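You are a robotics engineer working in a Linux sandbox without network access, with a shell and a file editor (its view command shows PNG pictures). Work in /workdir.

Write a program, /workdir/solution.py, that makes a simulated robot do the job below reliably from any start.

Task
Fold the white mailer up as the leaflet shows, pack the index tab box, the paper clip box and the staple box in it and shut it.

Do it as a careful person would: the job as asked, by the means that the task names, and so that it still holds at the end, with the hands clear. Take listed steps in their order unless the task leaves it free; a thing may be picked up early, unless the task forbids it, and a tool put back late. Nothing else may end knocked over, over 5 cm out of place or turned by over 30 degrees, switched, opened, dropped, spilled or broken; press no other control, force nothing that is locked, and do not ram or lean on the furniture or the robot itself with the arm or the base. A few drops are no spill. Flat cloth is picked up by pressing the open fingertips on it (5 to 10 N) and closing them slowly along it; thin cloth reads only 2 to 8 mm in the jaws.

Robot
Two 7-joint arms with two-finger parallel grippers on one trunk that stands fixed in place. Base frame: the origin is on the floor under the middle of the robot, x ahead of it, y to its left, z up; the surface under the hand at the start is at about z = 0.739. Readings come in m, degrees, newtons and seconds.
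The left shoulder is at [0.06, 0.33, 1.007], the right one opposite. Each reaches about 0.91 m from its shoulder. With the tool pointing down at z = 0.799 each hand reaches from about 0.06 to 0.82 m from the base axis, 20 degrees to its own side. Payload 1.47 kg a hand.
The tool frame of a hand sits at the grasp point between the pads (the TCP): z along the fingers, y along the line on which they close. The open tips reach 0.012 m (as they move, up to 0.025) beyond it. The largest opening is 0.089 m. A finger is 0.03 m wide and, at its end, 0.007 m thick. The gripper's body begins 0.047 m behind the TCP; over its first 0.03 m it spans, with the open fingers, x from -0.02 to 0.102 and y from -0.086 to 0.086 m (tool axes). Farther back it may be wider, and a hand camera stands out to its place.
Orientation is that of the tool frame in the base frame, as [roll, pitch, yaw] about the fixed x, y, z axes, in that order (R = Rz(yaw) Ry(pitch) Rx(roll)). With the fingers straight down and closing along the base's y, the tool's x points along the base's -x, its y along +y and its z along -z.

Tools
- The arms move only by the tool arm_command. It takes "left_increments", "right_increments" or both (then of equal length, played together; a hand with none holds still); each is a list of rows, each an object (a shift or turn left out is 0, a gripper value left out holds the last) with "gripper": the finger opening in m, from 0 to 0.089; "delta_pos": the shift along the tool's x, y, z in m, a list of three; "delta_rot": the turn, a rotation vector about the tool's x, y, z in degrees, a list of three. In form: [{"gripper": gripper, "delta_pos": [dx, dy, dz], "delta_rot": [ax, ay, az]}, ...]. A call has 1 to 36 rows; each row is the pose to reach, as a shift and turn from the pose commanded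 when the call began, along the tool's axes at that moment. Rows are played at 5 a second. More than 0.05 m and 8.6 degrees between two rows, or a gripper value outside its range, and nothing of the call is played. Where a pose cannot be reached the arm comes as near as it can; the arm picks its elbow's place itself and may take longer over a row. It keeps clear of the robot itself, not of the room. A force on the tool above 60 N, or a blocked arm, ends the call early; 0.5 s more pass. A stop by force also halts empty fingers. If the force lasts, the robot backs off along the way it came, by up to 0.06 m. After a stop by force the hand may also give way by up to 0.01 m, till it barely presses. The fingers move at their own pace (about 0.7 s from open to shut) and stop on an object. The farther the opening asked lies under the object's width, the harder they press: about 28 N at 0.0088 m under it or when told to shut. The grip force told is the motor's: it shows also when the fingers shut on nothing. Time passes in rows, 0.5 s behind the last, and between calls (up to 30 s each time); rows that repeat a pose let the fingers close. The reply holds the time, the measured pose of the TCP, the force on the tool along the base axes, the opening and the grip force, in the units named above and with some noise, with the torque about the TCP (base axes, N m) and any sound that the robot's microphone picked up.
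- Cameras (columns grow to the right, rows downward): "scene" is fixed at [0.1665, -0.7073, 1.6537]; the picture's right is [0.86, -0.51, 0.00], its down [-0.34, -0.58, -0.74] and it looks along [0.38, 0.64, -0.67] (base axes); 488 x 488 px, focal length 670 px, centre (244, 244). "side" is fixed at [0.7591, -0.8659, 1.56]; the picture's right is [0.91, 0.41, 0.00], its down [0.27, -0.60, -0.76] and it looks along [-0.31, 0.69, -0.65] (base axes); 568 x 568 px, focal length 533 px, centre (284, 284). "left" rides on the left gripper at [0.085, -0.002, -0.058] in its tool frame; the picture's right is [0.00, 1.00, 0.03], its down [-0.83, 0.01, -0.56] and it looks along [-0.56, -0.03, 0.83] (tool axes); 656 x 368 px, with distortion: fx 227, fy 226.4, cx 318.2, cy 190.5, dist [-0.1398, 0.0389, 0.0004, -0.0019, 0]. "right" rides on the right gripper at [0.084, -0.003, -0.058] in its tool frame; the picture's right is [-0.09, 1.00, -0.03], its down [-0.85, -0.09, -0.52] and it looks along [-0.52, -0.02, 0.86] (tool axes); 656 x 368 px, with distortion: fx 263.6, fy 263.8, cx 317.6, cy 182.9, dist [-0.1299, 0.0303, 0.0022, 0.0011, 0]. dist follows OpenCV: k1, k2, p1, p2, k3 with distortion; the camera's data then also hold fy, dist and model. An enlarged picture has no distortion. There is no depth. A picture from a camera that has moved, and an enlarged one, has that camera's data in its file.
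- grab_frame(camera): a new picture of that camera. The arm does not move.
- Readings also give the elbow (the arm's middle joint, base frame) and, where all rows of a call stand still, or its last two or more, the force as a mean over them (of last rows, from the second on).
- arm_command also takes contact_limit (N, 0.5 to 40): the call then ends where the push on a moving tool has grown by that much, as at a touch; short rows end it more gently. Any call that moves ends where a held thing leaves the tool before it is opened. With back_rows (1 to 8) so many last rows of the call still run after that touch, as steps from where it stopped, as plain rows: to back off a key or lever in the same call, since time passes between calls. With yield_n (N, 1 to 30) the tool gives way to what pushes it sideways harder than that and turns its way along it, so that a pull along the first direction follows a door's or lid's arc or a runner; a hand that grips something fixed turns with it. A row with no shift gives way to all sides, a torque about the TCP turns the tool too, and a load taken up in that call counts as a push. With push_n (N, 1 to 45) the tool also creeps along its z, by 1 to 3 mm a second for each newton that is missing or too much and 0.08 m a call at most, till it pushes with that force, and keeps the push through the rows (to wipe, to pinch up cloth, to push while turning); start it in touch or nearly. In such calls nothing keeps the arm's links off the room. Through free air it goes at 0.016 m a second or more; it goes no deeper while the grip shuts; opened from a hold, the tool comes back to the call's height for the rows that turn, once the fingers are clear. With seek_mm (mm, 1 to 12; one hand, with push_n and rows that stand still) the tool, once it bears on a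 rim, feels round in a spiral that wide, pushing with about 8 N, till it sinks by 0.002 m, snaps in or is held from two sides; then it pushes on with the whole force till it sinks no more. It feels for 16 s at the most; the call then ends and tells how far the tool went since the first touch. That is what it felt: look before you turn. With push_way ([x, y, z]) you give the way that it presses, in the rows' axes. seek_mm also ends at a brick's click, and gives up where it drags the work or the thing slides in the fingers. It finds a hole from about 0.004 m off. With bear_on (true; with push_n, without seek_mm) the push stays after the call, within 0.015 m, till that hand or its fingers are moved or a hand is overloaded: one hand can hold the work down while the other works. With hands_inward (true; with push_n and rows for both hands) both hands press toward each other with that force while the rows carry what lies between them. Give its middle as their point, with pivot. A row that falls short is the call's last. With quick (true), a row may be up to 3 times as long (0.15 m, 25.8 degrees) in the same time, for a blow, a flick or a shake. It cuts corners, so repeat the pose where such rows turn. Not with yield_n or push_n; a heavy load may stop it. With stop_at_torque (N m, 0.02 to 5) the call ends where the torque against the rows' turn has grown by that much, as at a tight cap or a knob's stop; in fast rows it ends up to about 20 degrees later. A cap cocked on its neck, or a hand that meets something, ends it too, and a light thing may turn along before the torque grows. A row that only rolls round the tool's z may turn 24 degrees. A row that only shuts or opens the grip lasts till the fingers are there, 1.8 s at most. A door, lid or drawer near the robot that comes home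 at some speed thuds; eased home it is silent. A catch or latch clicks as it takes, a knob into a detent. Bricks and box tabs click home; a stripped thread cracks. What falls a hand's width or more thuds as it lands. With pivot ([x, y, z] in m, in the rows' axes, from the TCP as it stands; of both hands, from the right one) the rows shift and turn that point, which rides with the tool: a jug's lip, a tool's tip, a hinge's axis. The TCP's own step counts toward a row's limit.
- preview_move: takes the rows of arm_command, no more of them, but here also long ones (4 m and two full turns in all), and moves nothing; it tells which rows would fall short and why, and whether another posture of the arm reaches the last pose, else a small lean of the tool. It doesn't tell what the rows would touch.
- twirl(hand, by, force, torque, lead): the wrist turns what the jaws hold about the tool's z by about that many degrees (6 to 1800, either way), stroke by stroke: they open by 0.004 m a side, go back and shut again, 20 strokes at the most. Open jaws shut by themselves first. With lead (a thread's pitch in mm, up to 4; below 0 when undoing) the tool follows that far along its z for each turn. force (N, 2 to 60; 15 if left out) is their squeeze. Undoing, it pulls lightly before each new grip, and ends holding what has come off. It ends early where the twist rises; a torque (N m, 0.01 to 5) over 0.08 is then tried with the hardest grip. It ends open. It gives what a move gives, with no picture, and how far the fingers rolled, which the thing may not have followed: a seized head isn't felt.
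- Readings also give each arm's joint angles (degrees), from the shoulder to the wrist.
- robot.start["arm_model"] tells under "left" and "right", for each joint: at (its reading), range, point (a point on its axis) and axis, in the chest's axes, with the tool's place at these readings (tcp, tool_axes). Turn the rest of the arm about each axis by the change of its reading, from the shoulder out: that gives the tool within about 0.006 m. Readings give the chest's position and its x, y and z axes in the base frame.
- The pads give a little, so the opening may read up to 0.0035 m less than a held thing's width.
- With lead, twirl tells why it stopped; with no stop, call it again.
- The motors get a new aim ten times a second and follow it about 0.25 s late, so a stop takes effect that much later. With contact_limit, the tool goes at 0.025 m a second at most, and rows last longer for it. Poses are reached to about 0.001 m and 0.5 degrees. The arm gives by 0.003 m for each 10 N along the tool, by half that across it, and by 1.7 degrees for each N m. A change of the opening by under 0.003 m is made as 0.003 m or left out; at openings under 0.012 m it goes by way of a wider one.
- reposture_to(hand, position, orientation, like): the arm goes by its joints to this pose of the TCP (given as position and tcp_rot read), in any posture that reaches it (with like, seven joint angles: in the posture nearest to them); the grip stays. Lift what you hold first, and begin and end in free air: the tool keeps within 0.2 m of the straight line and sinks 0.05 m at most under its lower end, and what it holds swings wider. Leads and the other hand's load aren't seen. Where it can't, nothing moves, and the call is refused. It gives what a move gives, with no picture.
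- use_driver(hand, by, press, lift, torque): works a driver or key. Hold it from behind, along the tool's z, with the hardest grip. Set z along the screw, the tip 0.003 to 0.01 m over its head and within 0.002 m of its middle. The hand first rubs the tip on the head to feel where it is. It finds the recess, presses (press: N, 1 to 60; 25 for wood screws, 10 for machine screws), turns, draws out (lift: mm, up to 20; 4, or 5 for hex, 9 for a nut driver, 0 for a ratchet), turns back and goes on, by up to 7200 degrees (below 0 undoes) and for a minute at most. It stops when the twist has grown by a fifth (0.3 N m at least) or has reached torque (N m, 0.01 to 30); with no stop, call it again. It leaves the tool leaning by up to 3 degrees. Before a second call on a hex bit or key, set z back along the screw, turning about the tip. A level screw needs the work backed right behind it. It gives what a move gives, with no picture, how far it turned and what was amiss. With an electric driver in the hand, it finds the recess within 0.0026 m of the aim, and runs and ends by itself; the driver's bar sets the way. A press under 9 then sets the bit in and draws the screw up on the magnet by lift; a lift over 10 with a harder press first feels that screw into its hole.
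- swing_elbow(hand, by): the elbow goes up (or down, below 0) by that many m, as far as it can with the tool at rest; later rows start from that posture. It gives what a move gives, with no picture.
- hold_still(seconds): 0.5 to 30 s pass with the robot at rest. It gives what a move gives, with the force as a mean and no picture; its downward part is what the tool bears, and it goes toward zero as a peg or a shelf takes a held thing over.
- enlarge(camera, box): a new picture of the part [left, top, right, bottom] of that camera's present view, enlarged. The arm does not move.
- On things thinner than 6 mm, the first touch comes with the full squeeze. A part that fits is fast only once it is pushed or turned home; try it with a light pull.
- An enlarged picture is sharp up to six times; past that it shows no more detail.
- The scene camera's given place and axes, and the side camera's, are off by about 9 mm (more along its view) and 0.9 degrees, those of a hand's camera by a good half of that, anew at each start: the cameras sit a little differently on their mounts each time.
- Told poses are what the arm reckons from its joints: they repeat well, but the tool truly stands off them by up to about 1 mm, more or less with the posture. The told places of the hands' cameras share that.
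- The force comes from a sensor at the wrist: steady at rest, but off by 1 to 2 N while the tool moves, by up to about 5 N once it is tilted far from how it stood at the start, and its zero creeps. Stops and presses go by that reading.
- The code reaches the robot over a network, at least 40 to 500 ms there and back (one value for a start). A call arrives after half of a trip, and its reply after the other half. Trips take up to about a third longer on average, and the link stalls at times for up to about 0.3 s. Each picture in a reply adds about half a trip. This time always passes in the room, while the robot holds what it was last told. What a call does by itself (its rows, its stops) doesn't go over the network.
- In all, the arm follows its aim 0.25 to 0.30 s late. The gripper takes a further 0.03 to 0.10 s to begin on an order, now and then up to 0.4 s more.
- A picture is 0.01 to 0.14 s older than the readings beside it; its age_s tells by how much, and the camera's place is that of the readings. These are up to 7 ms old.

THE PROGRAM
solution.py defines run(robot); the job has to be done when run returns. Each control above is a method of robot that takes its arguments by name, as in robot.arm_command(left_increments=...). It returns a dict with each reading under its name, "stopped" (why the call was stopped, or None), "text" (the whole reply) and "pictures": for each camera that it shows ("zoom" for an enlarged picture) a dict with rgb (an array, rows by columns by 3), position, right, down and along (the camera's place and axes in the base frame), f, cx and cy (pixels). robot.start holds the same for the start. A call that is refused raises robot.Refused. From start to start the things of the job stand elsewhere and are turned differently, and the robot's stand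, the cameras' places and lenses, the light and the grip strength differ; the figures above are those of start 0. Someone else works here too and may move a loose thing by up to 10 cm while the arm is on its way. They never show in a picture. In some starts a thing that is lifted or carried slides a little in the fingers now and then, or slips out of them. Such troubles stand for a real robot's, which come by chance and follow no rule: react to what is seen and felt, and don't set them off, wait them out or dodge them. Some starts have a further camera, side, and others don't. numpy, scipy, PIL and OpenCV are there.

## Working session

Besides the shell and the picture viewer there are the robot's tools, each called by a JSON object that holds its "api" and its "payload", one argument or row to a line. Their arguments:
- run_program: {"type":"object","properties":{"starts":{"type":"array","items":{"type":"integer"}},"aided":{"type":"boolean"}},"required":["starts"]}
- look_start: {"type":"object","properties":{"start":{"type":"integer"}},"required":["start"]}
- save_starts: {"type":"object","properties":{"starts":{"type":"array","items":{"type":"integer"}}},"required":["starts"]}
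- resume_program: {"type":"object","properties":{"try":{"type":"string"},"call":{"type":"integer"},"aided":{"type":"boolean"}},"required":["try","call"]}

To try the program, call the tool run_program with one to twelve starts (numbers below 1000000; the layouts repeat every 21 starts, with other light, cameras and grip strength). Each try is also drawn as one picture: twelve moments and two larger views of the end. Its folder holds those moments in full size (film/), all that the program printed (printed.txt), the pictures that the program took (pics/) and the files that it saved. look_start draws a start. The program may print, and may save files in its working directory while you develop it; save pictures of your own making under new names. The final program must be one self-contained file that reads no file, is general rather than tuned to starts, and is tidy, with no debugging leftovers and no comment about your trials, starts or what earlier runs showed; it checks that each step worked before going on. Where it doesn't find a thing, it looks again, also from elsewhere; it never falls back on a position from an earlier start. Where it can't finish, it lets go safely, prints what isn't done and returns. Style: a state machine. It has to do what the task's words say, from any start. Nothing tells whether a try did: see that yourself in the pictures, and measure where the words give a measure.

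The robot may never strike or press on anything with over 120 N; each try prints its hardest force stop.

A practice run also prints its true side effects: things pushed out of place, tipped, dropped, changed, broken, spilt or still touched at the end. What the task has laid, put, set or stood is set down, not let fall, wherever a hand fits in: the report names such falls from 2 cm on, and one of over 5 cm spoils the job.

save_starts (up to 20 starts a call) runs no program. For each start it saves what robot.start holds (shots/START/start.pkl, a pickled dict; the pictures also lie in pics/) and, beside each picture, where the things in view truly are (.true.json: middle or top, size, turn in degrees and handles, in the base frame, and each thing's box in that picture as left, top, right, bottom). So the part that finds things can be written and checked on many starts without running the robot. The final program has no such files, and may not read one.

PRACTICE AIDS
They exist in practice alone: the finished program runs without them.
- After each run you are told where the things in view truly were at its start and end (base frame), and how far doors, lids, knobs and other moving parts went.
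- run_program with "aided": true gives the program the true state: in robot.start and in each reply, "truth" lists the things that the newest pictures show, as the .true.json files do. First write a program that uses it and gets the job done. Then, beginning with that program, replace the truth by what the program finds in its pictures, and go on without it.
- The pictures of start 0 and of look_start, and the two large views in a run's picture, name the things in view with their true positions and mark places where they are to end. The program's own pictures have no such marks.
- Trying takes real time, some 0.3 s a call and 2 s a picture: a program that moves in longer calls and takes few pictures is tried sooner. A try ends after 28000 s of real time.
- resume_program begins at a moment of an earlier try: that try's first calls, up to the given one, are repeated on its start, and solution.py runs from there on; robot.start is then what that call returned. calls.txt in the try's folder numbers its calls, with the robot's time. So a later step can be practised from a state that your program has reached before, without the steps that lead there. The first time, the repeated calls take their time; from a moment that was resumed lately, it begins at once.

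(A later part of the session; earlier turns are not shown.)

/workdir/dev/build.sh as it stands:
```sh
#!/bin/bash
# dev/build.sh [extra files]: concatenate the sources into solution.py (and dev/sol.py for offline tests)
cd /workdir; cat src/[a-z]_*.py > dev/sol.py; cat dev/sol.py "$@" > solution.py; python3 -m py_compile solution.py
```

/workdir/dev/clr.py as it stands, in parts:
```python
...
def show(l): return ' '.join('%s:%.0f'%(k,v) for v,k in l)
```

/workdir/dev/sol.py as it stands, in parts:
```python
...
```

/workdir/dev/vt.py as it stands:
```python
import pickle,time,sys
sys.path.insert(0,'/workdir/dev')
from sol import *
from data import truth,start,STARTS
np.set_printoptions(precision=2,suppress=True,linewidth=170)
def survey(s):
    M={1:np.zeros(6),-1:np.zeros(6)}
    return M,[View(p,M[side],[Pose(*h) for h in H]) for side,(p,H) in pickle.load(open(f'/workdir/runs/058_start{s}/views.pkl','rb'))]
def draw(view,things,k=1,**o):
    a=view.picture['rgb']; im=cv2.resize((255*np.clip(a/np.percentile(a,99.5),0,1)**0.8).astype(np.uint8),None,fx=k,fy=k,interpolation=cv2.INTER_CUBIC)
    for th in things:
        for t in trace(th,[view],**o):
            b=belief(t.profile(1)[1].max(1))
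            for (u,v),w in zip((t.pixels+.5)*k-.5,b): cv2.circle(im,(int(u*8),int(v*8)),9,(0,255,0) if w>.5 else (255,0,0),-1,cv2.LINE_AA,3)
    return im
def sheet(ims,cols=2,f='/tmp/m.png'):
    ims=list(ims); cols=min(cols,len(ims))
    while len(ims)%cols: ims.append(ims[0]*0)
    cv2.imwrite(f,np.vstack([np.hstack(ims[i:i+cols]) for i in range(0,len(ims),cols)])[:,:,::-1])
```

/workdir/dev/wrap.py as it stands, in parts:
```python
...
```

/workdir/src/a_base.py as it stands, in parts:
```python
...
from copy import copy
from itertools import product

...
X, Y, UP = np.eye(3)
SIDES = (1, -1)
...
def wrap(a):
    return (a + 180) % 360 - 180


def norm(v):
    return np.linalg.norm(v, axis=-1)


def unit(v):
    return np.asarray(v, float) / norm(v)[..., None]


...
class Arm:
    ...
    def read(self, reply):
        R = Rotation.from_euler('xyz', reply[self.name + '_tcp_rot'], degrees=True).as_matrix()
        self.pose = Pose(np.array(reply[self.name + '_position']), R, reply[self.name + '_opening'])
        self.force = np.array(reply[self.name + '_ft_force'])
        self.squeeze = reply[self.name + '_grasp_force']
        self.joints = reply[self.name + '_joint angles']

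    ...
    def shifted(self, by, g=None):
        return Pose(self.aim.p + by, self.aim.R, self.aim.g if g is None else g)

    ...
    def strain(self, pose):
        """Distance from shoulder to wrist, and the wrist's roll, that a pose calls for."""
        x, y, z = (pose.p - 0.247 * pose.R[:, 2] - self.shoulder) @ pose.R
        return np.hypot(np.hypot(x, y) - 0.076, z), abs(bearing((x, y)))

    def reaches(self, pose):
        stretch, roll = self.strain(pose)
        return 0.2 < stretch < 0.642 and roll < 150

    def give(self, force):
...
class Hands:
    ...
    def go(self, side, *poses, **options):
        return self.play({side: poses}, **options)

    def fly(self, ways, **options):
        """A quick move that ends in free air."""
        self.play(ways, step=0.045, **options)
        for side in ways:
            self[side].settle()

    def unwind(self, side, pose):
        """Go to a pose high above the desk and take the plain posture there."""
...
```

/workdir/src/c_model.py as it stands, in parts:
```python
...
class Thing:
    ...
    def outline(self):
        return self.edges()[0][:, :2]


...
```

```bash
    scene.approach(lambda: {side: [scene.ready(side), hold_pose(mailer, side, spot, R, 0.02)]})
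    hold_down(scene, hands, side, spot, R)
    if hands[-side].bearing_on:
        hands.lift_off(-side)
    hands.fly({-side: [scene.ready(-side)]})


class FreeEdge:
    """A panel's edge that lies on the desk, some length outwards from a point of its hinge."""

    def __init__(self, mailer, hinge, outwards, length, camera, g=0.06, lean=4.2):
        self.mailer, self.hinge, self.outwards, self.length, self.g = mailer, np.r_[hinge, 0.], outwards, length, g
        self.R = hand_axes(camera, lean, camera + 90 * np.sign(sin(bearing(outwards) - camera)))

    def pad(self, out, z):
        return pad_pose(self.mailer, self.hinge + self.outwards * out + UP * z, self.R, self.outwards, self.g)

    def hover(self, z):
        return self.pad(self.length + 0.007, z)

    def pry(self, hands, side, push, top):
        """Press the pad on the edge, towards the hinge, and lift the panel by friction."""
        arm = hands[side]

        def pressing(angle, force):
            radial = self.outwards * cos(angle) + UP * sin(angle)
            lift = (UP * cos(angle) - self.outwards * sin(angle)) * min(0.2, angle * 0.017) / self.length
            radius = self.length - 0.00017 * force
            pose = self.pad(radius * cos(angle), radius * sin(angle))
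            return pose._replace(p=pose.p + arm.give(self.mailer.axes @ (lift - radial * force)))

        free = arm.force
        self.hinge[2] -= feel_desk(hands, {side: self.hover(0)})[side] + 0.0002
        hands.go(side, *(pressing(0, force) for force in (0, push / 2, push)))
        for _ in range(2):
            missing = push - (arm.force - free) @ self.mailer.axes @ self.outwards
            if abs(missing) < 0.2 * push:
                break
            self.length -= np.clip(missing * 0.00065, -0.003, 0.003)
            hands.go(side, pressing(0, push))
        angles = top * np.array([0.05, 0.12, 0.22, 0.34, 0.48, 0.64, 0.82, 1])
        hands.go(side, *(pressing(angle, push * min(1, 1.3 - angle / 80)) for angle in angles))
        z = self.length * sin(top * 0.45)
        hands.go(side, pressing(top * 0.85, push * 0.4), pressing(top * 0.65, push / 4), pressing(top / 2, 0),
                 self.hover(z), self.hover(z + 0.03))
        arm.settle()


def lift_front(scene, hands):
    """Raise the front wall's edge far enough for a finger to get behind it."""
    mailer, spot, R = scene.mailer, (0, 0.022), hand_axes(-90, 35, 0)
    edge = FreeEdge(mailer, (-0.04, -0.054), -Y, 0.065, 180)
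    hands.unwind(1, hold_pose(mailer, 1, (0.15, 0), R, 0.17))
    hands.unwind(-1, mailer.pose([-0.15, -0.08, 0.17], edge.R, edge.g))
    scene.approach(lambda: {1: [hold_pose(mailer, 1, spot, R, 0.02)], -1: [edge.hover(0.02)]})
    hold_down(scene, hands, 1, spot, R)
    edge.pry(hands, -1, 12, 48)
    hands.lift_off(1)
    hands.fly({1: [scene.ready(1)], -1: [edge.hover(0.08)]})
    scene.check({'front': (14, 8, 60)})


def lift_back(scene, hands):
    """The same for the back wall, which is lifted with the lid by a wing's edge."""
    edge = FreeEdge(scene.mailer, (0.104, 0.054), Y, 0.155, 160, 0.08, 3)
    hold_side_panel(scene, hands, 1)
    scene.approach(lambda: {-1: [edge.hover(0.08), edge.hover(0.03)]})
    edge.pry(hands, -1, 5, 45)
    scene.check({'back': (13, 7, 60)})


def sweep_wall(scene, hands, way, length, keys):
    """Fold a long wall well past upright with shut fingers, for it springs back.

    Each key holds the wall's angle, the finger's x, its depth under the edge and its two leans."""
    arm, out = hands[-1], way * Y

    def finger(angle, x, depth, lean, sideways, press=0):
        R = rot(X, -way * lean) @ hand_axes(180, sideways, 0)
        radial, normal = out * cos(angle) + UP * sin(angle), out * sin(angle) - UP * cos(angle)
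        edge = np.array([x, way * 0.054, BOARD / 2]) + radial * length + normal * BOARD / 2
        upwards = out * sin(lean) + UP * cos(lean) if angle < 90 - lean else radial
        return scene.mailer.pose(edge - upwards * depth + (out * cos(lean) - UP * sin(lean)) * (FINGER[1] - press), R)

    keys = [key for key in keys if key[0] > scene.mailer['back' if way > 0 else 'front'] - 7]
    angle, x, depth, lean, sideways = keys[0][:5]
    above = finger(angle, x, depth, lean, sideways, -0.015)
    above = above._replace(p=above.p - above.R[:, 2] * 0.06)
    hands.fly({-1: [above._replace(g=arm.aim.g), above, finger(angle, x, depth - 0.003, lean, sideways, -0.012)]})
    hands.go(-1, *(finger(*key) for key in keys), step=0.04)
    push_way = unit(arm.give(scene.mailer.axes @ (-UP - 0.4 * out))) @ arm.aim.R
    hands.go(-1, *[arm.aim] * 7, push_n=22, push_way=push_way.tolist())
    arm.aim = arm.shifted(-arm.give(arm.force))
    back = [(150, *keys[-1][1:5])] + [key[:5] for key in keys[-2::-1] if key[0] > 72] + [(68, *keys[0][1:5])]
    hands.go(-1, *(finger(*key) for key in back))
    hands.fly({-1: [arm.shifted(UP * (0.1 if way > 0 else 0.045))]})


def fold_back(scene, hands):
    hold_side_panel(scene, hands, 1)
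    keys = [(angle, 0.112, 0.018, 25, 10) for angle in (12, 18, 26, 35, 45, 55, 65, 77, 89, 101)]
    keys += [(112, 0.105, 0.025, 25, 5), (122, 0.075, 0.04, 22, 0), (129, 0.045, 0.07, 17, 0),
             (135, 0.02, 0.103, 10, 0), (146, 0.02, 0.106, 5, 0)]
    sweep_wall(scene, hands, 1, 0.157, keys)
    hands.fly({-1: [scene.mailer.pose(point, hand_axes(180)) for point in ([0.05, -0.05, 0.26], [-0.03, -0.135, 0.12])]})
    scene.check({'back': (78, 66, 100), 'lid': (6, -10, 30)})


def fold_front(scene, hands):
    hold_side_panel(scene, hands, 1)
    sweep_wall(scene, hands, -1, 0.065, [(angle, -0.03, 0.012, 8, 0, 0.002) for angle in range(14, 147, 12)])
    hands.fly({-1: [scene.mailer.pose([-0.19, -0.1, 0.13], hand_axes(-110)), scene.ready(-1)]})
    scene.check({'front': (78, 66, 100)})


def fold_ears(scene, hands, side):
    """Fold both ears of a side flat against their walls, from where they spring back to square."""
    mailer, R = scene.mailer, hand_axes(-90, 45, 0)
    hold_side_panel(scene, hands, -side)
    for wall, way, tilts in ('front', -1, (10, 0, 0, 0)), ('back', 1, (-10, 0, 2, 24)):
        upright = mailer[wall]
        up, inwards = way * Y * cos(upright) + UP * sin(upright), UP * cos(upright) - way * Y * sin(upright)

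        def finger(angle, gap=0):
            tilted = rot(X, np.interp(angle, (0, 50, 115, 170), tilts)) @ R
            behind = X * sin(angle) - inwards * cos(angle)
            point = ((0.0905, way * 0.054, 0) + up * 0.008 + (X * cos(angle) + inwards * sin(angle)) * 0.037
                     + behind * (FINGER @ abs(behind @ tilted)[:2] + BOARD / 2 + gap))
            point[2] = 0.011 + 0.05 * cos(upright) * max(0, sin(angle))
            return mailer.pose(point, tilted, side=side)

        start = mailer[wall + ' ear', side] - 4
        if start > 74:
            continue
        way_in = [[0.17, way * 0.02, 0.03]] + [[0.17, way * 0.09, 0.03], [0.145, way * 0.095, 0.02]] * int(start < 20)
        hands.fly({side: [mailer.pose(point, R, side=side) for point in way_in]})
        hands.go(side, finger(start, 0.01), *map(finger, np.linspace(start, 176, 13)), finger(176))
        hands.go(side, *map(finger, (161, 135, 110)),
                 *(mailer.pose(point, R, side=side) for point in ([0.09, 0, 0.03], [0.14, 0, 0.035])))
    hands.fly({side: [scene.ready(side)]})
    scene.check({(ear, side): (87, 76, 115) for ear in ('front ear', 'back ear')})


def lift_side(scene, hands, side):
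    """Pry a side's panels off the desk and crease the outer wall, so that they stand half up."""
    edge = FreeEdge(scene.mailer, (side * 0.162, -0.025), side * X, 0.07, -90)
    scene.approach(lambda: {side: [edge.hover(0.08), edge.hover(0.02)]})
    edge.pry(hands, side, 8, 55)
    edge = FreeEdge(scene.mailer, (side * 0.093, -0.005), side * X, 0.139, -90)

    def under(angle):
        radius, out, down = (0.139, 0.00535, 0.0135) if angle < 85 else (0.124, 0.004, -0.0015)
        return edge.pad(radius * cos(angle) - out, radius * sin(angle) - down)

    hands.go(side, edge.hover(0.004), edge.hover(0.001), *map(under, (6, 9, 12, 18, 26, 35, 45)))
    hands.go(side, *map(under, range(55, 96, 8)))
    hands.go(side, *map(under, (90, 75, 60, 48)), edge.pad(0.125, 0.1))
    hands.fly({side: [edge.pad(0.16, 0.13)]})
    scene.check({('outer', side): (42, 25, 80)})


def draw_walls(scene, hands, side, openings):
    """Close the jaws over the slanting tops of a side's ears: that draws the long walls upright."""
    def over_ears(g, force=16, out=0, up=0):
        z = BOARD / 2 + np.sqrt(0.0667 ** 2 - (0.054 - g / 2 - FINGER[1]) ** 2)
        pose = scene.mailer.pose([0.092 + out, 0, z + up], hand_axes(180, 86, 0), g, (-FINGER[0], 0, -0.016), side)
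        return pose._replace(p=pose.p + hands[side].give(-UP * force))

    if hands[side].bearing_on:
        g = openings[0]
        hands.lift_off(side)
        hands.fly({side: [scene.mailer.pose([0.17, 0, 0.07], hand_axes(-90, 45, 0), side=side),
                          over_ears(g, 0, 0.05, 0.03), over_ears(g, 0, 0, 0.012)]})
        scene.locate()
        hands.go(side, over_ears(g, 0, 0, 0.001), over_ears(g, 8), over_ears(g))
    hands.go(side, *map(over_ears, openings))


def roll_pose(mailer, side, angle, lean, radius=0.05):
    """One finger keeps the outer wall upright while the other holds the inner wall at an angle."""
    top = np.array([0.093, 0.067])
    rim = 90 + np.interp(angle, (90, 210, 270), (5, 20, 60))
    normal, closing = np.array([sin(angle), -cos(angle)]), np.array([-cos(lean), sin(lean)])
    x, z = inner = (top + 0.0065 * np.array([cos(rim), sin(rim)]) + radius * np.array([cos(angle), sin(angle)])
                    + normal * (BOARD / 2 + 0.005 * max(0, -normal @ closing)))
    g = max((inner - top) @ closing + BOARD / 2, (top[0] - x + BOARD / 2) / cos(lean))
    return pad_pose(mailer, [x, -0.014, z], rot(Y, lean) @ hand_axes(-90, 7, -90), -X, g, side)


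def astride(mailer, side, x, z, g):
    """The jaws across a side wall."""
    return mailer.pose([x, -0.012, z], hand_axes(-90, 7, -90), g, side=side)


def raise_side(scene, hands, side):
    p, R, g = roll_pose(scene.mailer, side, 160, 40, 0.046)
    out = scene.mailer.axes @ X * side
    hands.fly({side: [Pose(p + out * 0.16 + UP * 0.05, R, g), Pose(p + out * 0.15, R, g)]})
    hands.go(side, Pose(p + out * 0.002, R, g), step=0.02)


def lock_side(scene, hands, side):
    """Roll the inner wall over the ears, pinch it upright and press its tabs into their slots."""
    arm, wall = hands[side], partial(astride, scene.mailer, side)
    hands.go(side, *(roll_pose(scene.mailer, side, *key)
                     for key in ((180, 25, 0.048), (198, 12), (210, 8), (225, 4), (240, 0), (252, 0))))
    hands.heard, thickness = '', 0.024
    hands.go(side, wall(0.08, 0.025, 0.034), wall(0.08, 0.01, 0.034))
    for _ in range(7):
        hands.go(side, *[wall(0.0945 - max(thickness - 0.008, 0.0095) / 2, 0.01, 0)] * 2)
        thickness = arm.pose.g
        if thickness < 0.0105:
            break
        hands.go(side, wall(0.0945 - thickness / 2, 0.01, thickness + 0.005))
    hands.go(side, arm.shifted(arm.give(-UP * 25)), arm.shifted(arm.give(-UP * 6)), step=0.005)
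    hands.go(side, arm.shifted(0, 0.035))
    hands.go(side, wall(0.088, 0.085, 0.035), wall(0.088, 0.085, 0), wall(0.088, 0.071, 0))
    hands.go(side, arm.shifted(arm.give(-UP * 36)), step=0.003)
    hands.go(side, wall(0.088, 0.071, 0), wall(0.088, 0.086, 0))
    scene.mailer.state.update({'front': 90, 'back': 90, ('front ear', side): 90, ('back ear', side): 90,
                               ('outer', side): 90, ('rim', side): 93, ('inner', side): 87})
    if 'click' not in hands.heard:
        raise Failure('the tabs did not click home')


def grip_wall(scene, hands, side, force):
    wall = partial(astride, scene.mailer, side, 0.09)
    hands.go(side, wall(0.085, 0.035), wall(0.04, 0.035), wall(0.04, 0), wall(0.04, 0))
    hands.go(side, hands[side].shifted(hands[side].give(-UP * force)), step=0.005)


def spread_ears(scene, hands, side):
    """Open the jaws between a side's ears, so that they stand inside the line of the outer wall."""
    def between(x, z, g):
        return scene.mailer.pose([x, 0, z], hand_axes(180, 70, 0), g, side=side)

    hands.fly({side: [between(0.125, 0.06, 0.01), between(0.115, 0.028, 0.01)]})
    hands.go(side, *(between(x, 0.028, g) for x, g in (
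        (0.09, 0.01), (0.075, 0.02), (0.06, 0.04), (0.058, 0.06), (0.058, 0.08), (0.058, WIDEST), (0.058, WIDEST),
        (0.058, 0.04), (0.075, 0.02), (0.115, 0.02))), between(0.15, 0.07, 0.02))


def fold_first_side(scene, hands):
    hold_side_panel(scene, hands, -1)
    lift_side(scene, hands, 1)
    draw_walls(scene, hands, -1, (0.078, 0.07, 0.062, 0.054))
    raise_side(scene, hands, 1)
    draw_walls(scene, hands, -1, (0.046, 0.038, 0.03, 0.022))
    lock_side(scene, hands, 1)
    hands.lift_off(-1)
    hands.fly({-1: [hands[-1].shifted(scene.mailer.axes @ X * -0.06)]})
    scene.locate()


def fold_second_side(scene, hands):
    grip_wall(scene, hands, 1, 22)
    spread_ears(scene, hands, -1)
    lift_side(scene, hands, -1)
    raise_side(scene, hands, -1)
    lock_side(scene, hands, -1)
    hands.fly({-1: [scene.ready(-1)]})


def place_tray(scene, hands):
    """Draw the tray nearer, where both hands reach round the lid."""
    mailer = scene.mailer
    hands.lift_off(1, 0.002)
    mailer.state.update(x=0.45, y=0, yaw=WORK_YAW)
    wall = partial(astride, mailer, 1, 0.09)
    hands.go(1, wall(0.042, 0), wall(0.04, 0), wall(0.04, 0.035), wall(0.09, 0.035))
    hands.fly({1: [scene.ready(1)]})
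    scene.locate()
E
cat > src/g_pack.py <<'E'


# ---------------------------------------------------------------- the small boxes

CARRY = 0.035                           # how far a box is lifted on its way over the desk
PACK_LEAN = 6                           # keeps the wrist off the open lid
CAMERA_BLOCK = ((0.02, -0.025, -0.13), (0.125, 0.025, -0.04))


class Grasp(namedtuple('Grasp', 'side camera lean tilt offset')):
    """A way to take a box: the camera's bearing from its length, the wrist's lean towards the
    camera and its tilt across, and the fingers' offset towards the camera."""

    def width(self, box):
        return box.size[0 if self.camera % 180 else 1]

    def pose(self, box, spare=0, lift=0):
        turn = rot(UP, self.camera)
        R = turn @ rot(X, self.tilt) @ hand_axes(0, self.lean, 0)
        z = (0.002 if self.tilt else 0.0045) + FINGER[0] * abs(R[2, 0]) + (self.width(box) / 2 + 0.012) * abs(R[2, 1])
        pose = box.pose(turn @ X * self.offset + UP * (z + lift), R, self.width(box))
        return pose._replace(g=min(pose.g + spare, WIDEST))


PACKING_GRASPS = [Grasp(side, camera, PACK_LEAN, 0, 0.012) for side, camera in product(SIDES, (0, 180))]
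ALL_GRASPS = [Grasp(side, camera, lean, tilt, offset * np.sign(lean)) for side, camera, lean, tilt, offset in product(
    SIDES, (0, 90, 180, 270), (20, 10, 0, -10, -20, -30, -40, -50, -56), (0, -8, 8), (-0.008, 0.012))]


def best_grasp(scene, hands, box, grasps):
    """The easiest of these grasps that is within reach and clear of the other things, or None."""
    others = [scene.mailer] + [other for other in scene.boxes.values() if other.name != box.name]
    points = np.concatenate([thing.edges()[0] for thing in others])
    points = points[points[:, 2] > scene.mailer['z'] + 0.005]
    costs = {}
    for grasp in grasps:
        arm, pose = hands[grasp.side], grasp.pose(box, 0.022)
        if not arm.reaches(pose) or grasp.width(box) > 0.076:
            continue
        local = (points - pose.p) @ pose.R
        if not any(((local > low) & (local < high)).all(axis=1).any() for low, high in [*hand_blocks(pose.g), CAMERA_BLOCK]):
            stretch, roll = arm.strain(pose)
            room = scene.plan.read(scene.margin, pose.p + np.array([X * 0.11, Y * 0.08, Y * -0.08]) @ pose.R.T).min()
            costs[grasp] = (abs(grasp.lean) / 30 + abs(grasp.tilt) / 4 + grasp.camera % 180 / 120 + roll / 150
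                            + 3 * stretch + 15 * abs(grasp.offset) + 30 * max(0, 0.04 - room))
    return min(costs, key=costs.get, default=None)


def work_zone(scene):
    """For each cell of the plan, its distance from the room that the mailer and the hands need."""
    mailer = scene.mailer
    if mailer['back'] > 45:
        return scene.plan.distance_to([mailer.to_base([(x, y, 0) for x, y in product((-0.2, 0.2), (-0.1, 0.3))])])
    way = way_to_work_place(mailer)
    level_hand = way[-1].to_base([(x, y, 0) for x, y in product((-0.33, 0), (-0.05, 0.05))])
    return scene.plan.distance_to([level_hand] + [blank.outline() for blank in way])


def parking_place(scene, hands, box, grasp):
    """The box on the nearest free patch of desk from where it can be packed later."""
    plan, arm = scene.plan, hands[grasp.side]
    apart = plan.distance_to(other.outline() for other in scene.boxes.values() if other.name != box.name)
    radius = norm(box.size[:2]) / 2
    lack = (np.maximum(radius + 0.04 - work_zone(scene), 0) + np.maximum(radius + 0.055 - apart, 0)
            + np.maximum(radius + 0.03 - scene.margin, 0) * 2)[::2, ::2].ravel()
    places = plan.points[::2, ::2].reshape(-1, 3)
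    for place in places[np.argsort(norm(places - box.origin) + 30 * lack)]:
        turn = bearing(place - arm.shoulder) - bearing(box.origin - arm.shoulder)
        parked = box.altered(dict(zip('xyz', place), yaw=box['yaw'] + turn))
        if 0.33 < norm((place - arm.shoulder)[:2]) < 0.66 and arm.reaches(grasp.pose(parked)):
            return parked
    raise Failure('there is no room to put the %s aside' % box.name)


def rest(side):
    return Pose(np.array([0.38, side * 0.42, 1.0]), hand_axes(0), 0)


def round_tray(scene, side, point, pose):
    """A pose at the tray's front corner, if the way to or from a point beside the tray calls for it."""
    x, y, _ = scene.mailer.to_own(point)
    if scene.mailer['back'] < 45 or y < -0.15:
        return []
    return [pose._replace(p=np.r_[scene.mailer.to_base([np.sign(x) * 0.27, -0.16, 0])[:2], pose.p[2]])]


def hover_over(scene, hands, name, grasps):
    """Bring a hand over a box, looking again till the box keeps its place. Returns the grasp."""
    grasp = None
    for _ in range(5):
        box = scene.boxes[name]
        last, grasp = grasp, grasp and best_grasp(scene, hands, box, [grasp]) or best_grasp(scene, hands, box, grasps)
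        if not grasp:
            return None
        if grasp != last:
            rise(scene, hands)
            hands.fly({-grasp.side: [rest(-grasp.side)]})
            hands.unwind(grasp.side, grasp.pose(box, 0.022, 0.26 if scene.mailer['back'] > 45 else 0.15))
        hands.fly({grasp.side: [grasp.pose(box, 0.022, 0.05)]})
        if scene.locate_box(name, hands.look(grasp.side)):
            found = scene.boxes[name]
            found.state['yaw'] = box['yaw'] + wrap(2 * (found['yaw'] - box['yaw'])) / 2
            if norm(found.to_base(X / 20) - box.to_base(X / 20)) < 0.008:
                return grasp
        else:
            rise(scene, hands)
            grasp = None
            if not any(scene.locate_box(name, views) for views in scene.look_round()):
                break
    raise Failure('the %s was not found' % name)


def rise(scene, hands):
    """Take both hands straight up, over the height of the open lid."""
    top = scene.mailer['z'] + (0.28 if scene.mailer['back'] > 45 else 0.17)
    low = {side: [hands[side].shifted(UP * (top - hands[side].aim.p[2]))] for side in SIDES if hands[side].aim.p[2] < top - 0.01}
    if low:
        hands.fly(low)


def pick_up(hands, box, grasp):
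    arm = hands[grasp.side]
    hands.go(grasp.side, grasp.pose(box, 0.022, 0.025))
    if hands.go(grasp.side, grasp.pose(box, 0.022), step=0.005, contact_limit=6):
        raise Failure('a finger met something on its way down')
    hands.go(grasp.side, *[grasp.pose(box, -0.004)] * 2)
    if arm.squeeze < 5:
        raise Failure('the fingers missed the %s' % box.name)
    hands.go(grasp.side, grasp.pose(box, -0.004, CARRY), step=0.015, carrying=True)


def set_down(hands, box, grasp):
    """Lower the box till it bears on what is under it, and open the fingers."""
    arm = hands[grasp.side]
    hands.go(grasp.side, grasp.pose(box, -0.004, 0.007), step=0.015, carrying=True)
    hands.go(grasp.side, grasp.pose(box, -0.004, -0.005), step=0.0015, carrying=True, contact_limit=3)
    hands.go(grasp.side, arm.shifted(0, grasp.width(box) + 0.01))


def park(scene, hands, name):
    grasp = hover_over(scene, hands, name, ALL_GRASPS)
    if not grasp:
        raise Failure('the %s is out of reach' % name)
    parked = parking_place(scene, hands, scene.boxes[name], grasp)
    pick_up(hands, scene.boxes[name], grasp)
    hands.go(grasp.side, grasp.pose(parked, -0.004, CARRY), carrying=True)
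    set_down(hands, parked, grasp)
    scene.boxes[name] = parked
    hands.fly({grasp.side: [grasp.pose(parked, 0.01, 0.06)]})
    if not scene.locate_box(name, hands.look(grasp.side)):
        raise Failure('the %s is not where it was put' % name)


def make_room(scene, hands):
    """Put aside the boxes that lie where the blank or the hands have to go."""
    for _ in range(6):
        zone = work_zone(scene)
        in_the_way = [box for box in scene.boxes.values() if scene.plan.read(zone, box.outline()).min() < 0.025]
        if not in_the_way:
            return rise(scene, hands)
        park(scene, hands, max(in_the_way, key=lambda box: bool(best_grasp(scene, hands, box, ALL_GRASPS))).name)
    raise Failure('a box stays in the way')


def pack(scene, hands, name):
    """Stack a box in the middle of the tray, with its length from front to back."""
    mailer = scene.mailer
    grasp = hover_over(scene, hands, name, PACKING_GRASPS)
    if not grasp:
        park(scene, hands, name)
        grasp = hover_over(scene, hands, name, PACKING_GRASPS)
    if not grasp:
        raise Failure('the %s cannot be taken from above' % name)
    box, side = scene.boxes[name], grasp.side
    floor = BOARD + sum(other['height'] * other['scale'] for other in scene.packed)
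    back = min(0.05 - box.size[0] / 2, 0.006)          # the tuck flap needs a gap at the front

    def at(y, z):
        return box.altered(dict(zip('xyz', mailer.to_base([0, y, z])), yaw=mailer['yaw'] - 90 - grasp.camera))

    pick_up(hands, box, grasp)
    before_tray = grasp.pose(at(-0.13, CARRY), -0.004)
    hands.go(side, *round_tray(scene, side, box.origin, before_tray), before_tray,
             *(grasp.pose(at(y, 0.078), -0.004) for y in (-0.12, -0.03)), carrying=True)
    scene.locate()
    held = at(-0.03, 0.078)
    seen = held.altered({})
    fit(seen, scene.views[SIDES.index(side):][:1], dict(x=0.004, y=0.004), (16, 8, 3), behind=mailer)
    grasp = grasp._replace(offset=grasp.offset + mailer.to_own(seen.origin)[1] + 0.03)
    hands.go(side, grasp.pose(at(-0.001, 0.074), -0.004), step=0.01, carrying=True)
    if hands.go(side, grasp.pose(at(0, 0.055), -0.004), grasp.pose(at(back, floor + 0.007), -0.004),
                step=0.005, carrying=True, contact_limit=8):
        raise Failure('the %s caught on the tray' % name)
    placed = at(back, floor)
    set_down(hands, placed, grasp)
    hands.fly({side: [grasp.pose(at(y, z), 0.01) for y, z in ((back, floor + 0.02), (-0.005, 0.075), (-0.02, 0.11))]})
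    scene.locate()
    scene.boxes[name] = placed
    if not scene.locate_box(name, scene.views):
        raise Failure('the %s is not seen in the tray' % name)
    scene.packed.append(scene.boxes[name])
    hands.fly({side: [grasp.pose(at(-0.1, 0.16), 0.01)]})
E
cat > src/h_lid.py <<'E'


# ---------------------------------------------------------------- the lid

def on_lid(lid, x, along, under=0):
    """A point by the lid, which leans forward by this angle."""
    return (0, 0.055, 0.067) + rot(X, lid) @ (x, -under, along)


def on_tuck(lid, tuck, x, along, over=0):
    return on_lid(lid, x, 0.1038 + along * cos(tuck) + over * sin(tuck), along * sin(tuck) - over * cos(tuck))


def fingertip(mailer, point, normal, R, side=1):
    """Shut fingers that just touch a face at a point."""
    return mailer.pose(point, R, 0, np.r_[-FINGER * np.clip((normal @ R)[:2] * 8, -1, 1), 0], side)


def wing_pose(mailer, side, lid, wing, g, up=0, out=0):
    point = on_lid(lid, 0.0825 + 0.036 * cos(wing) + out, 0.066 + up, 0.036 * sin(wing))
    return mailer.pose(point, rot(X, lid) @ hand_axes(-wing), g, side=side)


def saddle(mailer, lid, tuck, on=0.055, out=0.042, gap=0, x=0.01):
    """Open jaws astride the tuck flap's crease: one fingertip on the lid, the other on the flap."""
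    a, b = on_lid(lid, x, on, -BOARD / 2), on_tuck(lid, tuck, x, out, BOARD / 2)
    R = rot(X, bearing(((b - a)[2], (a - b)[1])) - 90) @ hand_axes(0)
    return mailer.pose((a + b) / 2 - R[:, 2] * gap, R, min(norm(b - a), WIDEST))


def fold_wings(scene, hands):
    """Pinch both wings, turn them in and lead them into the tray with the lid half shut."""
    mailer = scene.mailer

    def both(*keys):
        return {side: [wing_pose(mailer, side, *key) for key in keys] for side in SIDES}

    rise(scene, hands)
    for side in sorted(SIDES, key=lambda side: side * hands[side].aim.p[1]):
        hands.unwind(side, mailer.pose([0.2, -0.08, 0.26], hand_axes(-90), side=side))
    scene.approach(lambda: {side: [scene.ready(side)] for side in SIDES})
    lid = mailer['lid'] + mailer['back'] - 90
    hands.fly({side: [mailer.pose([0.15, -0.03, 0.19], hand_axes(-60), 0.04, side=side),
                      wing_pose(mailer, side, lid, 0, 0.04, 0.045)] for side in SIDES})
    hands.play(both((lid, 0, 0.04, 0.02), (lid, 0, 0.04), (lid, 0, 0), (lid, 0, 0)))
    hands.play(both(*((lid, wing, 0) for wing in np.linspace(8, 97, 12))))
    hands.play(both(*((angle, 97, 0) for angle in np.linspace(lid, 43, 8))))
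    mailer.state.update({'lid': 42, ('wing', 1): 90, ('wing', -1): 90})


def tuck_in(scene, hands):
    """Fold the tuck flap and lead it in behind the front wall. One hand is on the lid throughout."""
    mailer, lid = scene.mailer, 42

    def off_wing(side):
        hands.go(side, *(wing_pose(mailer, side, lid, 92, *key)
                         for key in ((0,), (0.016,), (0.016, 0.035), (0.016, 0.04, 0.08))))

    def pinch(tuck, g, x=0.058):
        return mailer.pose(on_tuck(lid, tuck, x, 0.034), rot(X, lid + tuck) @ hand_axes(180, 90, 0), g, side=-1)

    def on_wall(gap, out=0):
        return fingertip(mailer, [0.0925 + out, -0.015, 0.068 + gap], UP, hand_axes(-90, 50, 0), -1)

    off_wing(-1)
    hands.fly({-1: [pinch(0, 0.05, 0.16), pinch(0, 0.05, 0.1)]})
    scene.locate()
    hands.go(-1, pinch(0, 0.05), pinch(0, 0), pinch(0, 0))
    off_wing(1)
    hands.fly({1: [mailer.pose([0.17, -0.02, 0.18], hand_axes(-45)), saddle(mailer, lid, 0, 0.055, 0.036, 0.04, 0.08),
                   saddle(mailer, lid, 0, 0.055, 0.036, 0.015)]})
    hands.go(1, saddle(mailer, lid, 0, 0.055, 0.036))
    angles = np.linspace(8, 80, 11)
    hands.play({1: [saddle(mailer, lid, tuck - 8, 0.055, 0.036) for tuck in angles], -1: [pinch(tuck, 0) for tuck in angles]})
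    hands.go(1, saddle(mailer, lid, 80))
    hands.go(-1, pinch(80, 0.014))
    hands.go(-1, pinch(80, 0.014, 0.1))
    hands.fly({-1: [on_wall(0.03, 0.03)._replace(g=0.014), on_wall(0.012, 0.004)]})
    mailer.state['tuck'] = 78
    scene.locate()
    hands.go(-1, on_wall(0.002))
    hands.go(-1, hands[-1].shifted(hands[-1].give(-UP * 20) - UP * 0.002), step=0.005)
    hands.go(1, *(saddle(mailer, *key) for key in ((44, 88), (46, 96), (48, 104), (50, 111))))
    mailer.state.update(lid=50, tuck=110)
    scene.locate()
    hands.go(1, *(saddle(mailer, *key) for key in (
        (54, 112, 0.057), (58, 112, 0.059, 0.04), (62, 111, 0.06, 0.037), (67, 107, 0.06, 0.032))))
    hands.go(1, saddle(mailer, 67, 95, 0.058, 0.032), saddle(mailer, 67, 95, 0.058, 0.032, 0.04))
    mailer.state.update(lid=62, tuck=100)
    scene.locate()


def press_lid(scene, hands):
    mailer = scene.mailer

    def finger(lid, gap, x=0):
        return fingertip(mailer, on_lid(lid, x, 0.085, -BOARD / 2 - gap), rot(X, lid) @ Y, hand_axes(0))

    hands.fly({1: [finger(60, gap) for gap in (0.03, 0.025, 0.02)]})
    hands.go(1, *(finger(lid, -0.002) for lid in range(60, 91, 5)))
    hands.go(1, finger(90, -0.009), step=0.002)
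    hands.go(1, finger(90, 0), finger(90, 0.05, 0.05))
    hands.lift_off(-1)
    hands.fly({side: [scene.ready(side)] for side in SIDES})
    mailer.state.update(tuck=90)
    scene.check({'lid': (90, 87, 100)})
E
cat > src/i_run.py <<'E'


# ---------------------------------------------------------------- the state machine

State = namedtuple('State', 'action then')
STATES = {
    'find the things': State(lambda scene, hands: scene.survey(), 'make room'),
    'make room': State(make_room, 'place the blank'),
    'place the blank': State(place_blank, 'lift the front wall'),
    'lift the front wall': State(lift_front, 'lift the back wall'),
    'lift the back wall': State(lift_back, 'fold the back wall'),
    'fold the back wall': State(fold_back, 'fold the front wall'),
    'fold the front wall': State(fold_front, 'fold the first ears'),
    'fold the first ears': State(partial(fold_ears, side=-1), 'fold the other ears'),
    'fold the other ears': State(partial(fold_ears, side=1), 'lock the first side'),
    'lock the first side': State(fold_first_side, 'lock the other side'),
    'lock the other side': State(fold_second_side, 'place the tray'),
    'place the tray': State(place_tray, 'pack the index tab box'),
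    'pack the index tab box': State(partial(pack, name='index tab box'), 'pack the paper clip box'),
    'pack the paper clip box': State(partial(pack, name='paper clip box'), 'pack the staple box'),
    'pack the staple box': State(partial(pack, name='staple box'), 'fold the wings'),
    'fold the wings': State(fold_wings, 'tuck the flap in'),
    'tuck the flap in': State(tuck_in, 'press the lid home'),
    'press the lid home': State(press_lid, None),
}


def run(robot):
    hands = Hands(robot)
    scene = Scene(hands)
    state = 'find the things'
    while state:
        STATES[state].action(scene, hands)
        state = STATES[state].then
E
python3 - <<'E'
s=open('/workdir/src/e_scene.py').read()
s=s.replace("self.boxes, self.views = {}, []","self.boxes, self.packed, self.views = {}, [], []")
s=s.replace('''    def locate_box(self''','''    def check(self, folds):
        """Look whether panels stand as they should. folds: name -> (likely, least, greatest) angle."""
        self.mailer.state.update({name: angles[0] for name, angles in folds.items()})
        self.locate()
        for name, (_, least, greatest) in folds.items():
            along = [other for other, panel in PANELS.items() if panel.parent == name]
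            if not least <= self.measure(name, -15, 120, along) <= greatest:
                raise Failure('the panel %s stands at %d degrees' % (name, self.mailer[name]))

    def locate_box(self''')
open('/workdir/src/e_scene.py','w').write(s)
s=open('/workdir/src/f_fold.py').read()
s=s.replace("""    hands.fly({-1: [arm.shifted(UP * (0.1 if way > 0 else 0.045))]})
""","""    hands.fly({-1: [arm.shifted(UP * (0.1 if way > 0 else 0.045))]})
    scene.mailer.state.update({(wall + ' ear', side): -10 for side in SIDES})
""").replace("""    arm, out = hands[-1], way * Y
""","""    arm, out, wall = hands[-1], way * Y, 'back' if way > 0 else 'front'
""").replace("scene.mailer['back' if way > 0 else 'front'] - 7","scene.mailer[wall] - 7")
open('/workdir/src/f_fold.py','w').write(s)
E
cat > dev/wrap.py <<'E'


# ================= DEV WRAPPER (never in the final program)
import pickle, traceback, time, glob, sys
class D: T={}; was={}; n=0; f=None; seen=[]; t=0; looks=[]; state=''; scene=None; CHEAT=False; RESUME=None; UNTIL=None; ONCE=False
def log(*a): print(*a,file=D.f,flush=True)
def fmt(v,k=1): return ' '.join('%.*f'%(k,x) for x in v)
TN={'front wall':'front','back wall':'back','lid':'lid','tuck flap':'tuck'}
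for _s,_k in((1,'right '),(-1,'left ')): TN.update({_k+a:(b,_s) for a,b in(('front ear','front ear'),('back ear','back ear'),('outer wall','outer'),('wall top','rim'),('inner wall','inner'),('lid wing','wing'))})
def short(k): return k if isinstance(k,str) else ''.join(w[0] for w in k[0].split())+'+-'[k[1]<0]
def true_state():
    t=D.T.get('white mailer')
    if not t: return {}
    return dict(x=t['centre'][0],y=t['centre'][1],yaw=t['yaw'],**{}) | {TN[k]:v['now'] for k,v in D.T.items() if k in TN}
class Spy:
    def __init__(s,r): s.r=r; s.start=r.start; s.Refused=r.Refused; s.note(r.start)
    def note(s,r):
        D.t=r.get('time',D.t); D.seen=[]
        for t in r.get('truth',[]): k=t['name'].replace('white mailer ',''); D.T[k]=t; D.seen.append(k)
    def __getattr__(s,name):
        def call(**kw):
            try: r=getattr(s.r,name)(**kw)
            except s.Refused as e: log('  REFUSED',name,str(e)[:150]); raise
            D.n+=name!='grab_frame'; s.note(r)
            if name=='grab_frame': return r
            fr=[f for f in traceback.extract_stack() if f.name not in('call','command','play','go','fly','take')][-1]
            msg='#%d t=%.0f %s'%(D.n,D.t,fr.name); m=D.scene and D.scene.mailer
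            for h in('left','right'):
                if h+'_increments' in kw or kw.get('hand')==h:
                    R=Rotation.from_euler('xyz',r[h+'_tcp_rot'],degrees=True).as_matrix(); tip=np.array(r[h+'_position'])+R[:,2]*tip_length(r[h+'_opening']); F=np.array(r[h+'_ft_force'])
                    msg+=' %s(%s) F(%s)'%(h[0].upper(),fmt((m.to_own(tip) if m else tip)*1000),fmt(F@m.axes if m else F,0))+(' o%.1f'%(r[h+'_opening']*1000) if r[h+'_opening']>.0004 else '')
            ex=' '.join(l for l in r['text'].split('\n') if not l.startswith(('left_','right_','chest','time','left joints','right joints','stops so far')))
            for u,v in(('the force on the tool changed by as much as was asked','TOUCH'),("; the commanded pose now lies on the row's line, as far along as the tool got",''),('hand out of reach, approached as far as the arm can','SHORT'),(' (1 is at the shoulder)',''),('; the commanded pose is now the measured one','')): ex=ex.replace(u,v)
            ch=[]
            for k,v in true_state().items():
                if abs(v-D.was.get(k,0))>(.0015 if k in('x','y') else 1.5): D.was[k]=v; ch.append('%s=%.0f'%(short(k),v*1000 if k in('x','y') else v))
            log(msg,ex[:160],'|',*ch)
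            return r
        return call
def _wrap():
    look,locate,check,locate_box=Hands.look,Scene.locate,Scene.check,Scene.locate_box
    def look2(s,*sides):
        V=look(s,*sides); m=D.scene.mailer
        D.looks.append(dict(n=D.n,state=D.state,views=[(v.picture,v.mount,[tuple(h) for h in v.hands]) for v in V],prior=m and dict(m.state),true=true_state(),T=dict(D.T),boxes={k:dict(b.state) for k,b in D.scene.boxes.items()}))
        return V
    def diff(s):
        t=true_state(); m=s.mailer
        if not t: return fmt([m['x']*1000,m['y']*1000,m['yaw']])+' '+' '.join('%s=%.0f'%(short(k),m[k]) for k in PANELS if abs(m[k]-D.was.get(k,0))>3 and not D.was.update({k:m[k]}))
        return 'err(%s) '%fmt([(m['x']-t['x'])*1000,(m['y']-t['y'])*1000,wrap(m['yaw']-t['yaw'])])+' '.join('%s=%.0f/%.0f'%(short(k),m[k],t[k]) for k in PANELS if k in t and abs(m[k]-t[k])>4)
    def cheat(s):
        t=true_state(); m=s.mailer
        if D.CHEAT: m.state.update({k:v for k,v in t.items() if abs(wrap(m[k]-v))>(.003 if k in('x','y') else 2 if k=='yaw' else 8)})
    def locate2(s,*a,**k):
        try: r=locate(s,*a,**k)
        except Failure:
            log('  LOOK%d FAILED'%(len(D.looks)-1))
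            if not D.CHEAT: raise
            r=0
        log('  look%d %.2f'%(len(D.looks)-1,agreement(s.mailer,s.views)),diff(s)); cheat(s); return r
    def check2(s,folds,*a,**k):
        try: check(s,folds,*a,**k)
        except Failure as e:
            log('  CHECK FAILED',e)
            if not D.CHEAT: raise
        log('  check',*['%s=%.0f'%(short(k),s.mailer[k]) for k in folds],diff(s)); cheat(s)
    def box2(s,name,views):
        r=locate_box(s,name,views); b=s.boxes[name]; t=D.T.get(name)
        log('  box%d'%(len(D.looks)-1),name[:5],r,'%.2f'%sureness(b,views,s.mailer),fmt(b.origin*1000,0),t and 'err(%s) %.1f size %s'%(fmt((b.origin-t['centre'])[:2]*1000),wrap(2*(b['yaw']-t['yaw']))/2,fmt((b.size-t['size'])*1000))); return r
    Hands.look,Scene.locate,Scene.check,Scene.locate_box=look2,locate2,check2,box2
    def spy(name,action):
        def act(scene,hands):
            D.scene=scene; D.state=name
            if D.RESUME:
                if name!=D.RESUME[1]: return
                S=pickle.load(open('/workdir/runs/%s/state_%s.pkl'%(D.RESUME[0],name),'rb')); D.RESUME=None; D.n=S['n']
                scene.mailer=Mailer(0,0,0,0).altered(S['mailer']); scene.boxes={k:SmallBox(k,0,0,0,0).altered(v) for k,v in S['boxes'].items()}; scene.packed=[scene.boxes[k] for k in S['packed']]
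                scene.plan=Plan(scene.mailer['z'],0.005); scene.margin=S['margin']
                for side,(mount,aim,on) in S['arms'].items(): hands[side].mount[:]=mount; hands[side].aim=Pose(*aim); hands[side].bearing_on=on
            log('==',name,'call',D.n,'t=%.0f'%D.t)
            if scene.mailer and not glob.glob('state_%s.pkl'%name): pickle.dump(dict(n=D.n,mailer=scene.mailer.state,boxes={k:b.state for k,b in scene.boxes.items()},packed=[b.name for b in scene.packed],margin=scene.margin,arms={s:(hands[s].mount,tuple(hands[s].aim),hands[s].bearing_on) for s in SIDES}),open('state_%s.pkl'%name,'wb'))
            if name==D.UNTIL: raise KeyboardInterrupt
            try: return action(scene,hands)
            except Failure as e:
                log('!! FAILURE',name,':',e)
                if D.ONCE: raise KeyboardInterrupt
                raise
        return act
    for k,v in STATES.items(): STATES[k]=v._replace(action=spy(k,v.action))
_run=run
def run(robot):
    D.f=open('log.txt','w'); _wrap(); t0=time.time()
    try: _run(Spy(robot)); log('== END')
    except KeyboardInterrupt: pass
    except Exception: log('!! CRASH',traceback.format_exc()[-900:])
    finally:
        log('== time %.0f real %.0f cpu %.0f'%(D.t,time.time()-t0,time.process_time()))
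        for L in D.looks: L['views']=[({**p,'rgb':cv2.imencode('.png',p['rgb'])[1]},m,h) for p,m,h in L['views']]
        pickle.dump(D.looks,open('looks.pkl','wb'))
E
cat > dev/mk.sh <<'E'
#!/bin/bash
# dev build: dev/mk.sh "D.CHEAT=True; ..."
echo "$1" > /tmp/opts.py; /workdir/dev/build.sh /workdir/dev/wrap.py /tmp/opts.py
E
dev/mk.sh "D.CHEAT=True"; df -h /workdir | tail -1; cat > /tmp/t.py <<'E'
import sys; sys.path.insert(0,'/workdir/dev')
from vt import *
class Rb: pass
for s in range(20):
    r=Rb(); r.start=start(s); H=Hands(r); sc=Scene(H); T=truth(s); t=T['white mailer']; z=t['foot_top_z'][0]
    sc.mailer=Mailer(*t['centre'][:2],z,t['yaw']); sc.boxes={k:SmallBox(k,*T[k]['centre'][:2],z,T[k]['yaw']).altered(dict(scale=1.07)) for k in BOX_SIZES}
    sc.plan=Plan(z,.005); P=sc.plan.points; sc.margin=np.maximum(0,np.min([P[...,0]-.25,P[...,1]+.42,.6-P[...,1],1-P[...,0]],0))
    zone=work_zone(sc); out=''
    for k,b in list(sc.boxes.items()):
        way=sc.plan.read(zone,b.outline()).min()<.025; pk=best_grasp(sc,H,b,PACKING_GRASPS)
        if way or not pk:
            g=best_grasp(sc,H,b,ALL_GRASPS); out+=' | %s%s %s'%(k[:3],'*'*int(way),g and '%d %d %d %d'%g[:4])
            if g: p=parking_place(sc,H,b,g); sc.boxes[k]=p; out+=' >%.2f,%.2f%s%s'%(p['x'],p['y'],'' if sc.plan.read(zone,p.outline()).min()>.03 else ' ZONE','' if H[g.side].reaches(g.pose(b,.02,.26)) else ' hi!')
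    print(s,out,[k for k,b in sc.boxes.items() if not best_grasp(sc,H,b,PACKING_GRASPS)] or '')
E
python3 /tmp/t.py
```

```text
/dev/vda        252G  2.1G   80G   3% /Traceback (most recent call last):
  File "/tmp/t.py", line 2, in <module>
    from vt import *
  File "/workdir/dev/vt.py", line 3, in <module>
    from sol import *
  File "/workdir/dev/sol.py", line 1527, in <module>
    'fold the first ears': State(partial(fold_ears, side=-1), 'fold the other ears'),
                                 ^^^^^^^
NameError: name 'partial' is not defined
```

```bash
cd /workdir && sed -i 's/^from itertools import product/from functools import partial\nfrom itertools import product, takewhile/' src/a_base.py && dev/mk.sh "D.CHEAT=True" && wc -l src/* && python3 /tmp/t.py
```

```text
  299 src/a_base.py
  181 src/c_model.py
  271 src/d_vision.py
   93 src/e_scene.py
  362 src/f_fold.py
  202 src/g_pack.py
  106 src/h_lid.py
   34 src/i_run.py
 1548 total
0  | ind* -1 180 0 0 >0.39,-0.29 | pap* -1 180 0 0 >0.72,-0.32 hi! 
1  | ind* -1 0 0 0 >0.68,-0.34 | pap* -1 180 0 0 >0.33,0.27 hi! 
2  | ind -1 180 0 0 >0.71,-0.33 hi! | sta* -1 180 0 0 >0.39,-0.27 
3  | ind* -1 180 0 0 >0.71,-0.33 | sta* -1 0 0 0 >0.39,-0.28 
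4  | ind -1 180 -30 0 >0.71,-0.25 hi! | sta* -1 180 0 0 >0.40,-0.34 
5  | ind -1 180 -30 0 >0.71,-0.33 hi! | sta* -1 180 0 0 >0.39,-0.32 
6  | pap* -1 0 0 0 >0.67,-0.30 | sta* -1 0 0 0 >0.39,-0.31 hi! 
7  | ind* -1 0 0 0 >0.68,-0.32 | pap -1 0 -20 0 >0.33,0.27 ZONE hi! 
8  | ind* -1 180 0 0 >0.34,0.26 hi! 
9  | pap -1 0 -10 0 >0.63,-0.34 ZONE hi! 
10  | ind -1 180 0 -8 >0.71,-0.24 hi! | pap* 1 180 0 0 >0.65,0.38 | sta* -1 0 0 0 >0.39,-0.32 
11  | ind* 1 180 -30 0 >0.47,0.51 hi! | pap* -1 0 0 0 >0.68,-0.23 | sta -1 180 -10 0 >0.40,-0.34 hi! 
12  | ind -1 180 -30 0 >0.71,-0.33 | pap* -1 180 0 0 >0.39,-0.33 
13  | pap* -1 180 0 0 >0.39,-0.33 | sta* -1 180 0 0 >0.66,-0.34 
14  | ind* -1 180 0 0 >0.71,-0.27 hi! | pap* -1 0 -30 0 >0.44,-0.26 ZONE hi! 
15  | ind* 1 0 0 0 >0.40,0.33 | pap* -1 180 0 0 >0.68,-0.28 | sta* -1 180 0 0 >0.40,-0.34 
16  | ind 1 0 -50 0 >0.70,0.46 hi! | pap* 1 0 0 0 >0.55,0.39 | sta -1 180 -10 0 >0.71,-0.34 hi! 
17  | sta* -1 270 -10 0 >0.32,0.27 hi! 
18  | ind 1 180 -40 0 >0.71,0.38 hi! | sta* -1 180 0 0 >0.68,-0.27 
19  | pap -1 0 -20 0 >0.72,-0.34 hi! | sta* 1 0 0 0 >0.60,0.31 
```

```bash
cd /workdir && cat > dev/ed.py <<'E'
import glob
def sub(old,new,count=1):
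    hit=[f for f in glob.glob('/workdir/src/*.py')+['/workdir/dev/wrap.py'] if old in open(f).read()]
    assert len(hit)==1,(hit,old)
    s=open(hit[0]).read(); assert count==0 or s.count(old)==count,(s.count(old),old)
    open(hit[0],'w').write(s.replace(old,new))
def between(a,b,new):
    """Replace from the start of a up to the start of b (None: end of file)."""
    hit=[f for f in glob.glob('/workdir/src/*.py') if a in open(f).read()]
    assert len(hit)==1,(hit,a)
    s=open(hit[0]).read(); assert s.count(a)==1,a; i=s.index(a); j=s.index(b,i+1) if b else len(s)
    open(hit[0],'w').write(s[:i]+new+s[j:])
E
cat > dev/show.sh <<'E'
#!/bin/bash
# show.sh RUN[_startN] pattern [width] [tail]
cd /workdir; for d in $(ls -d runs/$1 runs/$1_* 2>/dev/null); do echo "--- $d"; grep -E "$2" $d/log.txt | sed -E 's/ +/ /g' | tail -n ${4:-200} | cut -c1-${3:-170}; done
E
cat > dev/sec.sh <<'E'
#!/bin/bash
# sec.sh RUN[_startN] state-pattern [width]: the log of the matching states
cd /workdir; for d in $(ls -d runs/$1 runs/$1_* 2>/dev/null); do echo "--- $d"; awk -v p="$2" '/^== /{on=($0~p)} on' $d/log.txt | sed -E 's/ +/ /g; s/ t=[0-9]+//; s/ \|$//' | cut -c1-${3:-190}; done
E
chmod +x dev/*.sh; PYTHONPATH=dev python3 - <<'E'
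from ed import *
sub("""        return 0.2 < stretch < 0.642 and roll < 150
""","""        return 0.13 < stretch < 0.642 and roll < 150

    def drawn_in(self, pose):
        \"\"\"The pose, moved towards the shoulder at its height till it is well within reach.\"\"\"
        while self.strain(pose)[0] > 0.61:
            pose = pose._replace(p=pose.p + 0.01 * unit((self.shoulder - pose.p) * (1, 1, 0)))
        return pose
""")
sub("+ 3 * stretch + 15","+ 5 * abs(stretch - 0.3) + 15")
sub("radius + 0.04 - work_zone","radius + 0.048 - work_zone")
sub("""        if 0.33 < norm((place - arm.shoulder)[:2]) < 0.66 and arm.reaches(grasp.pose(parked)):""","""        out = min(norm((place - hands[side].shoulder)[:2]) for side in SIDES)
        if 0.3 < out < 0.65 and arm.reaches(grasp.pose(parked)):""")
sub("""            hands.unwind(grasp.side, grasp.pose(box, 0.022, 0.26 if scene.mailer['back'] > 45 else 0.15))""","""            hands.unwind(grasp.side, hands[grasp.side].drawn_in(grasp.pose(box, 0.022, headroom(scene))))""")
between("def rise(scene","def pick_up",'''def headroom(scene):
    """The height over the desk at which a hand passes over everything."""
    return 0.28 if scene.mailer['back'] > 20 else 0.16


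def rise(scene, hands):
    top = scene.mailer['z'] + headroom(scene)
    ways = {side: [arm.drawn_in(arm.shifted(UP * (top - arm.aim.p[2])))]
            for side, arm in hands.arms.items() if arm.aim.p[2] < top - 0.01}
    if ways:
        hands.fly(ways)


''')
sub('''    """Put aside the boxes that lie where the blank or the hands have to go."""''','''    """Move the boxes that lie where the blank or the hands have to go, or too far off to be packed."""''')
sub("box.outline()).min() < 0.025]","box.outline()).min() < 0.025\n                      or not best_grasp(scene, hands, box, PACKING_GRASPS)]")
E
dev/mk.sh "D.CHEAT=True"; python3 /tmp/t.py | sed 's/ hi!//g' | grep -E "ZONE|None|\[|^(1|7|8|17) "
```

```text
1  | ind* -1 0 0 0 >0.68,-0.34 | pap* -1 180 0 0 >0.36,-0.34 
7  | ind* -1 0 0 0 >0.69,-0.32 | pap -1 0 -20 0 >0.38,-0.33 
8  | ind* 1 0 0 0 >0.70,0.27 
17  | sta* -1 270 -10 0 >0.43,0.33 
```

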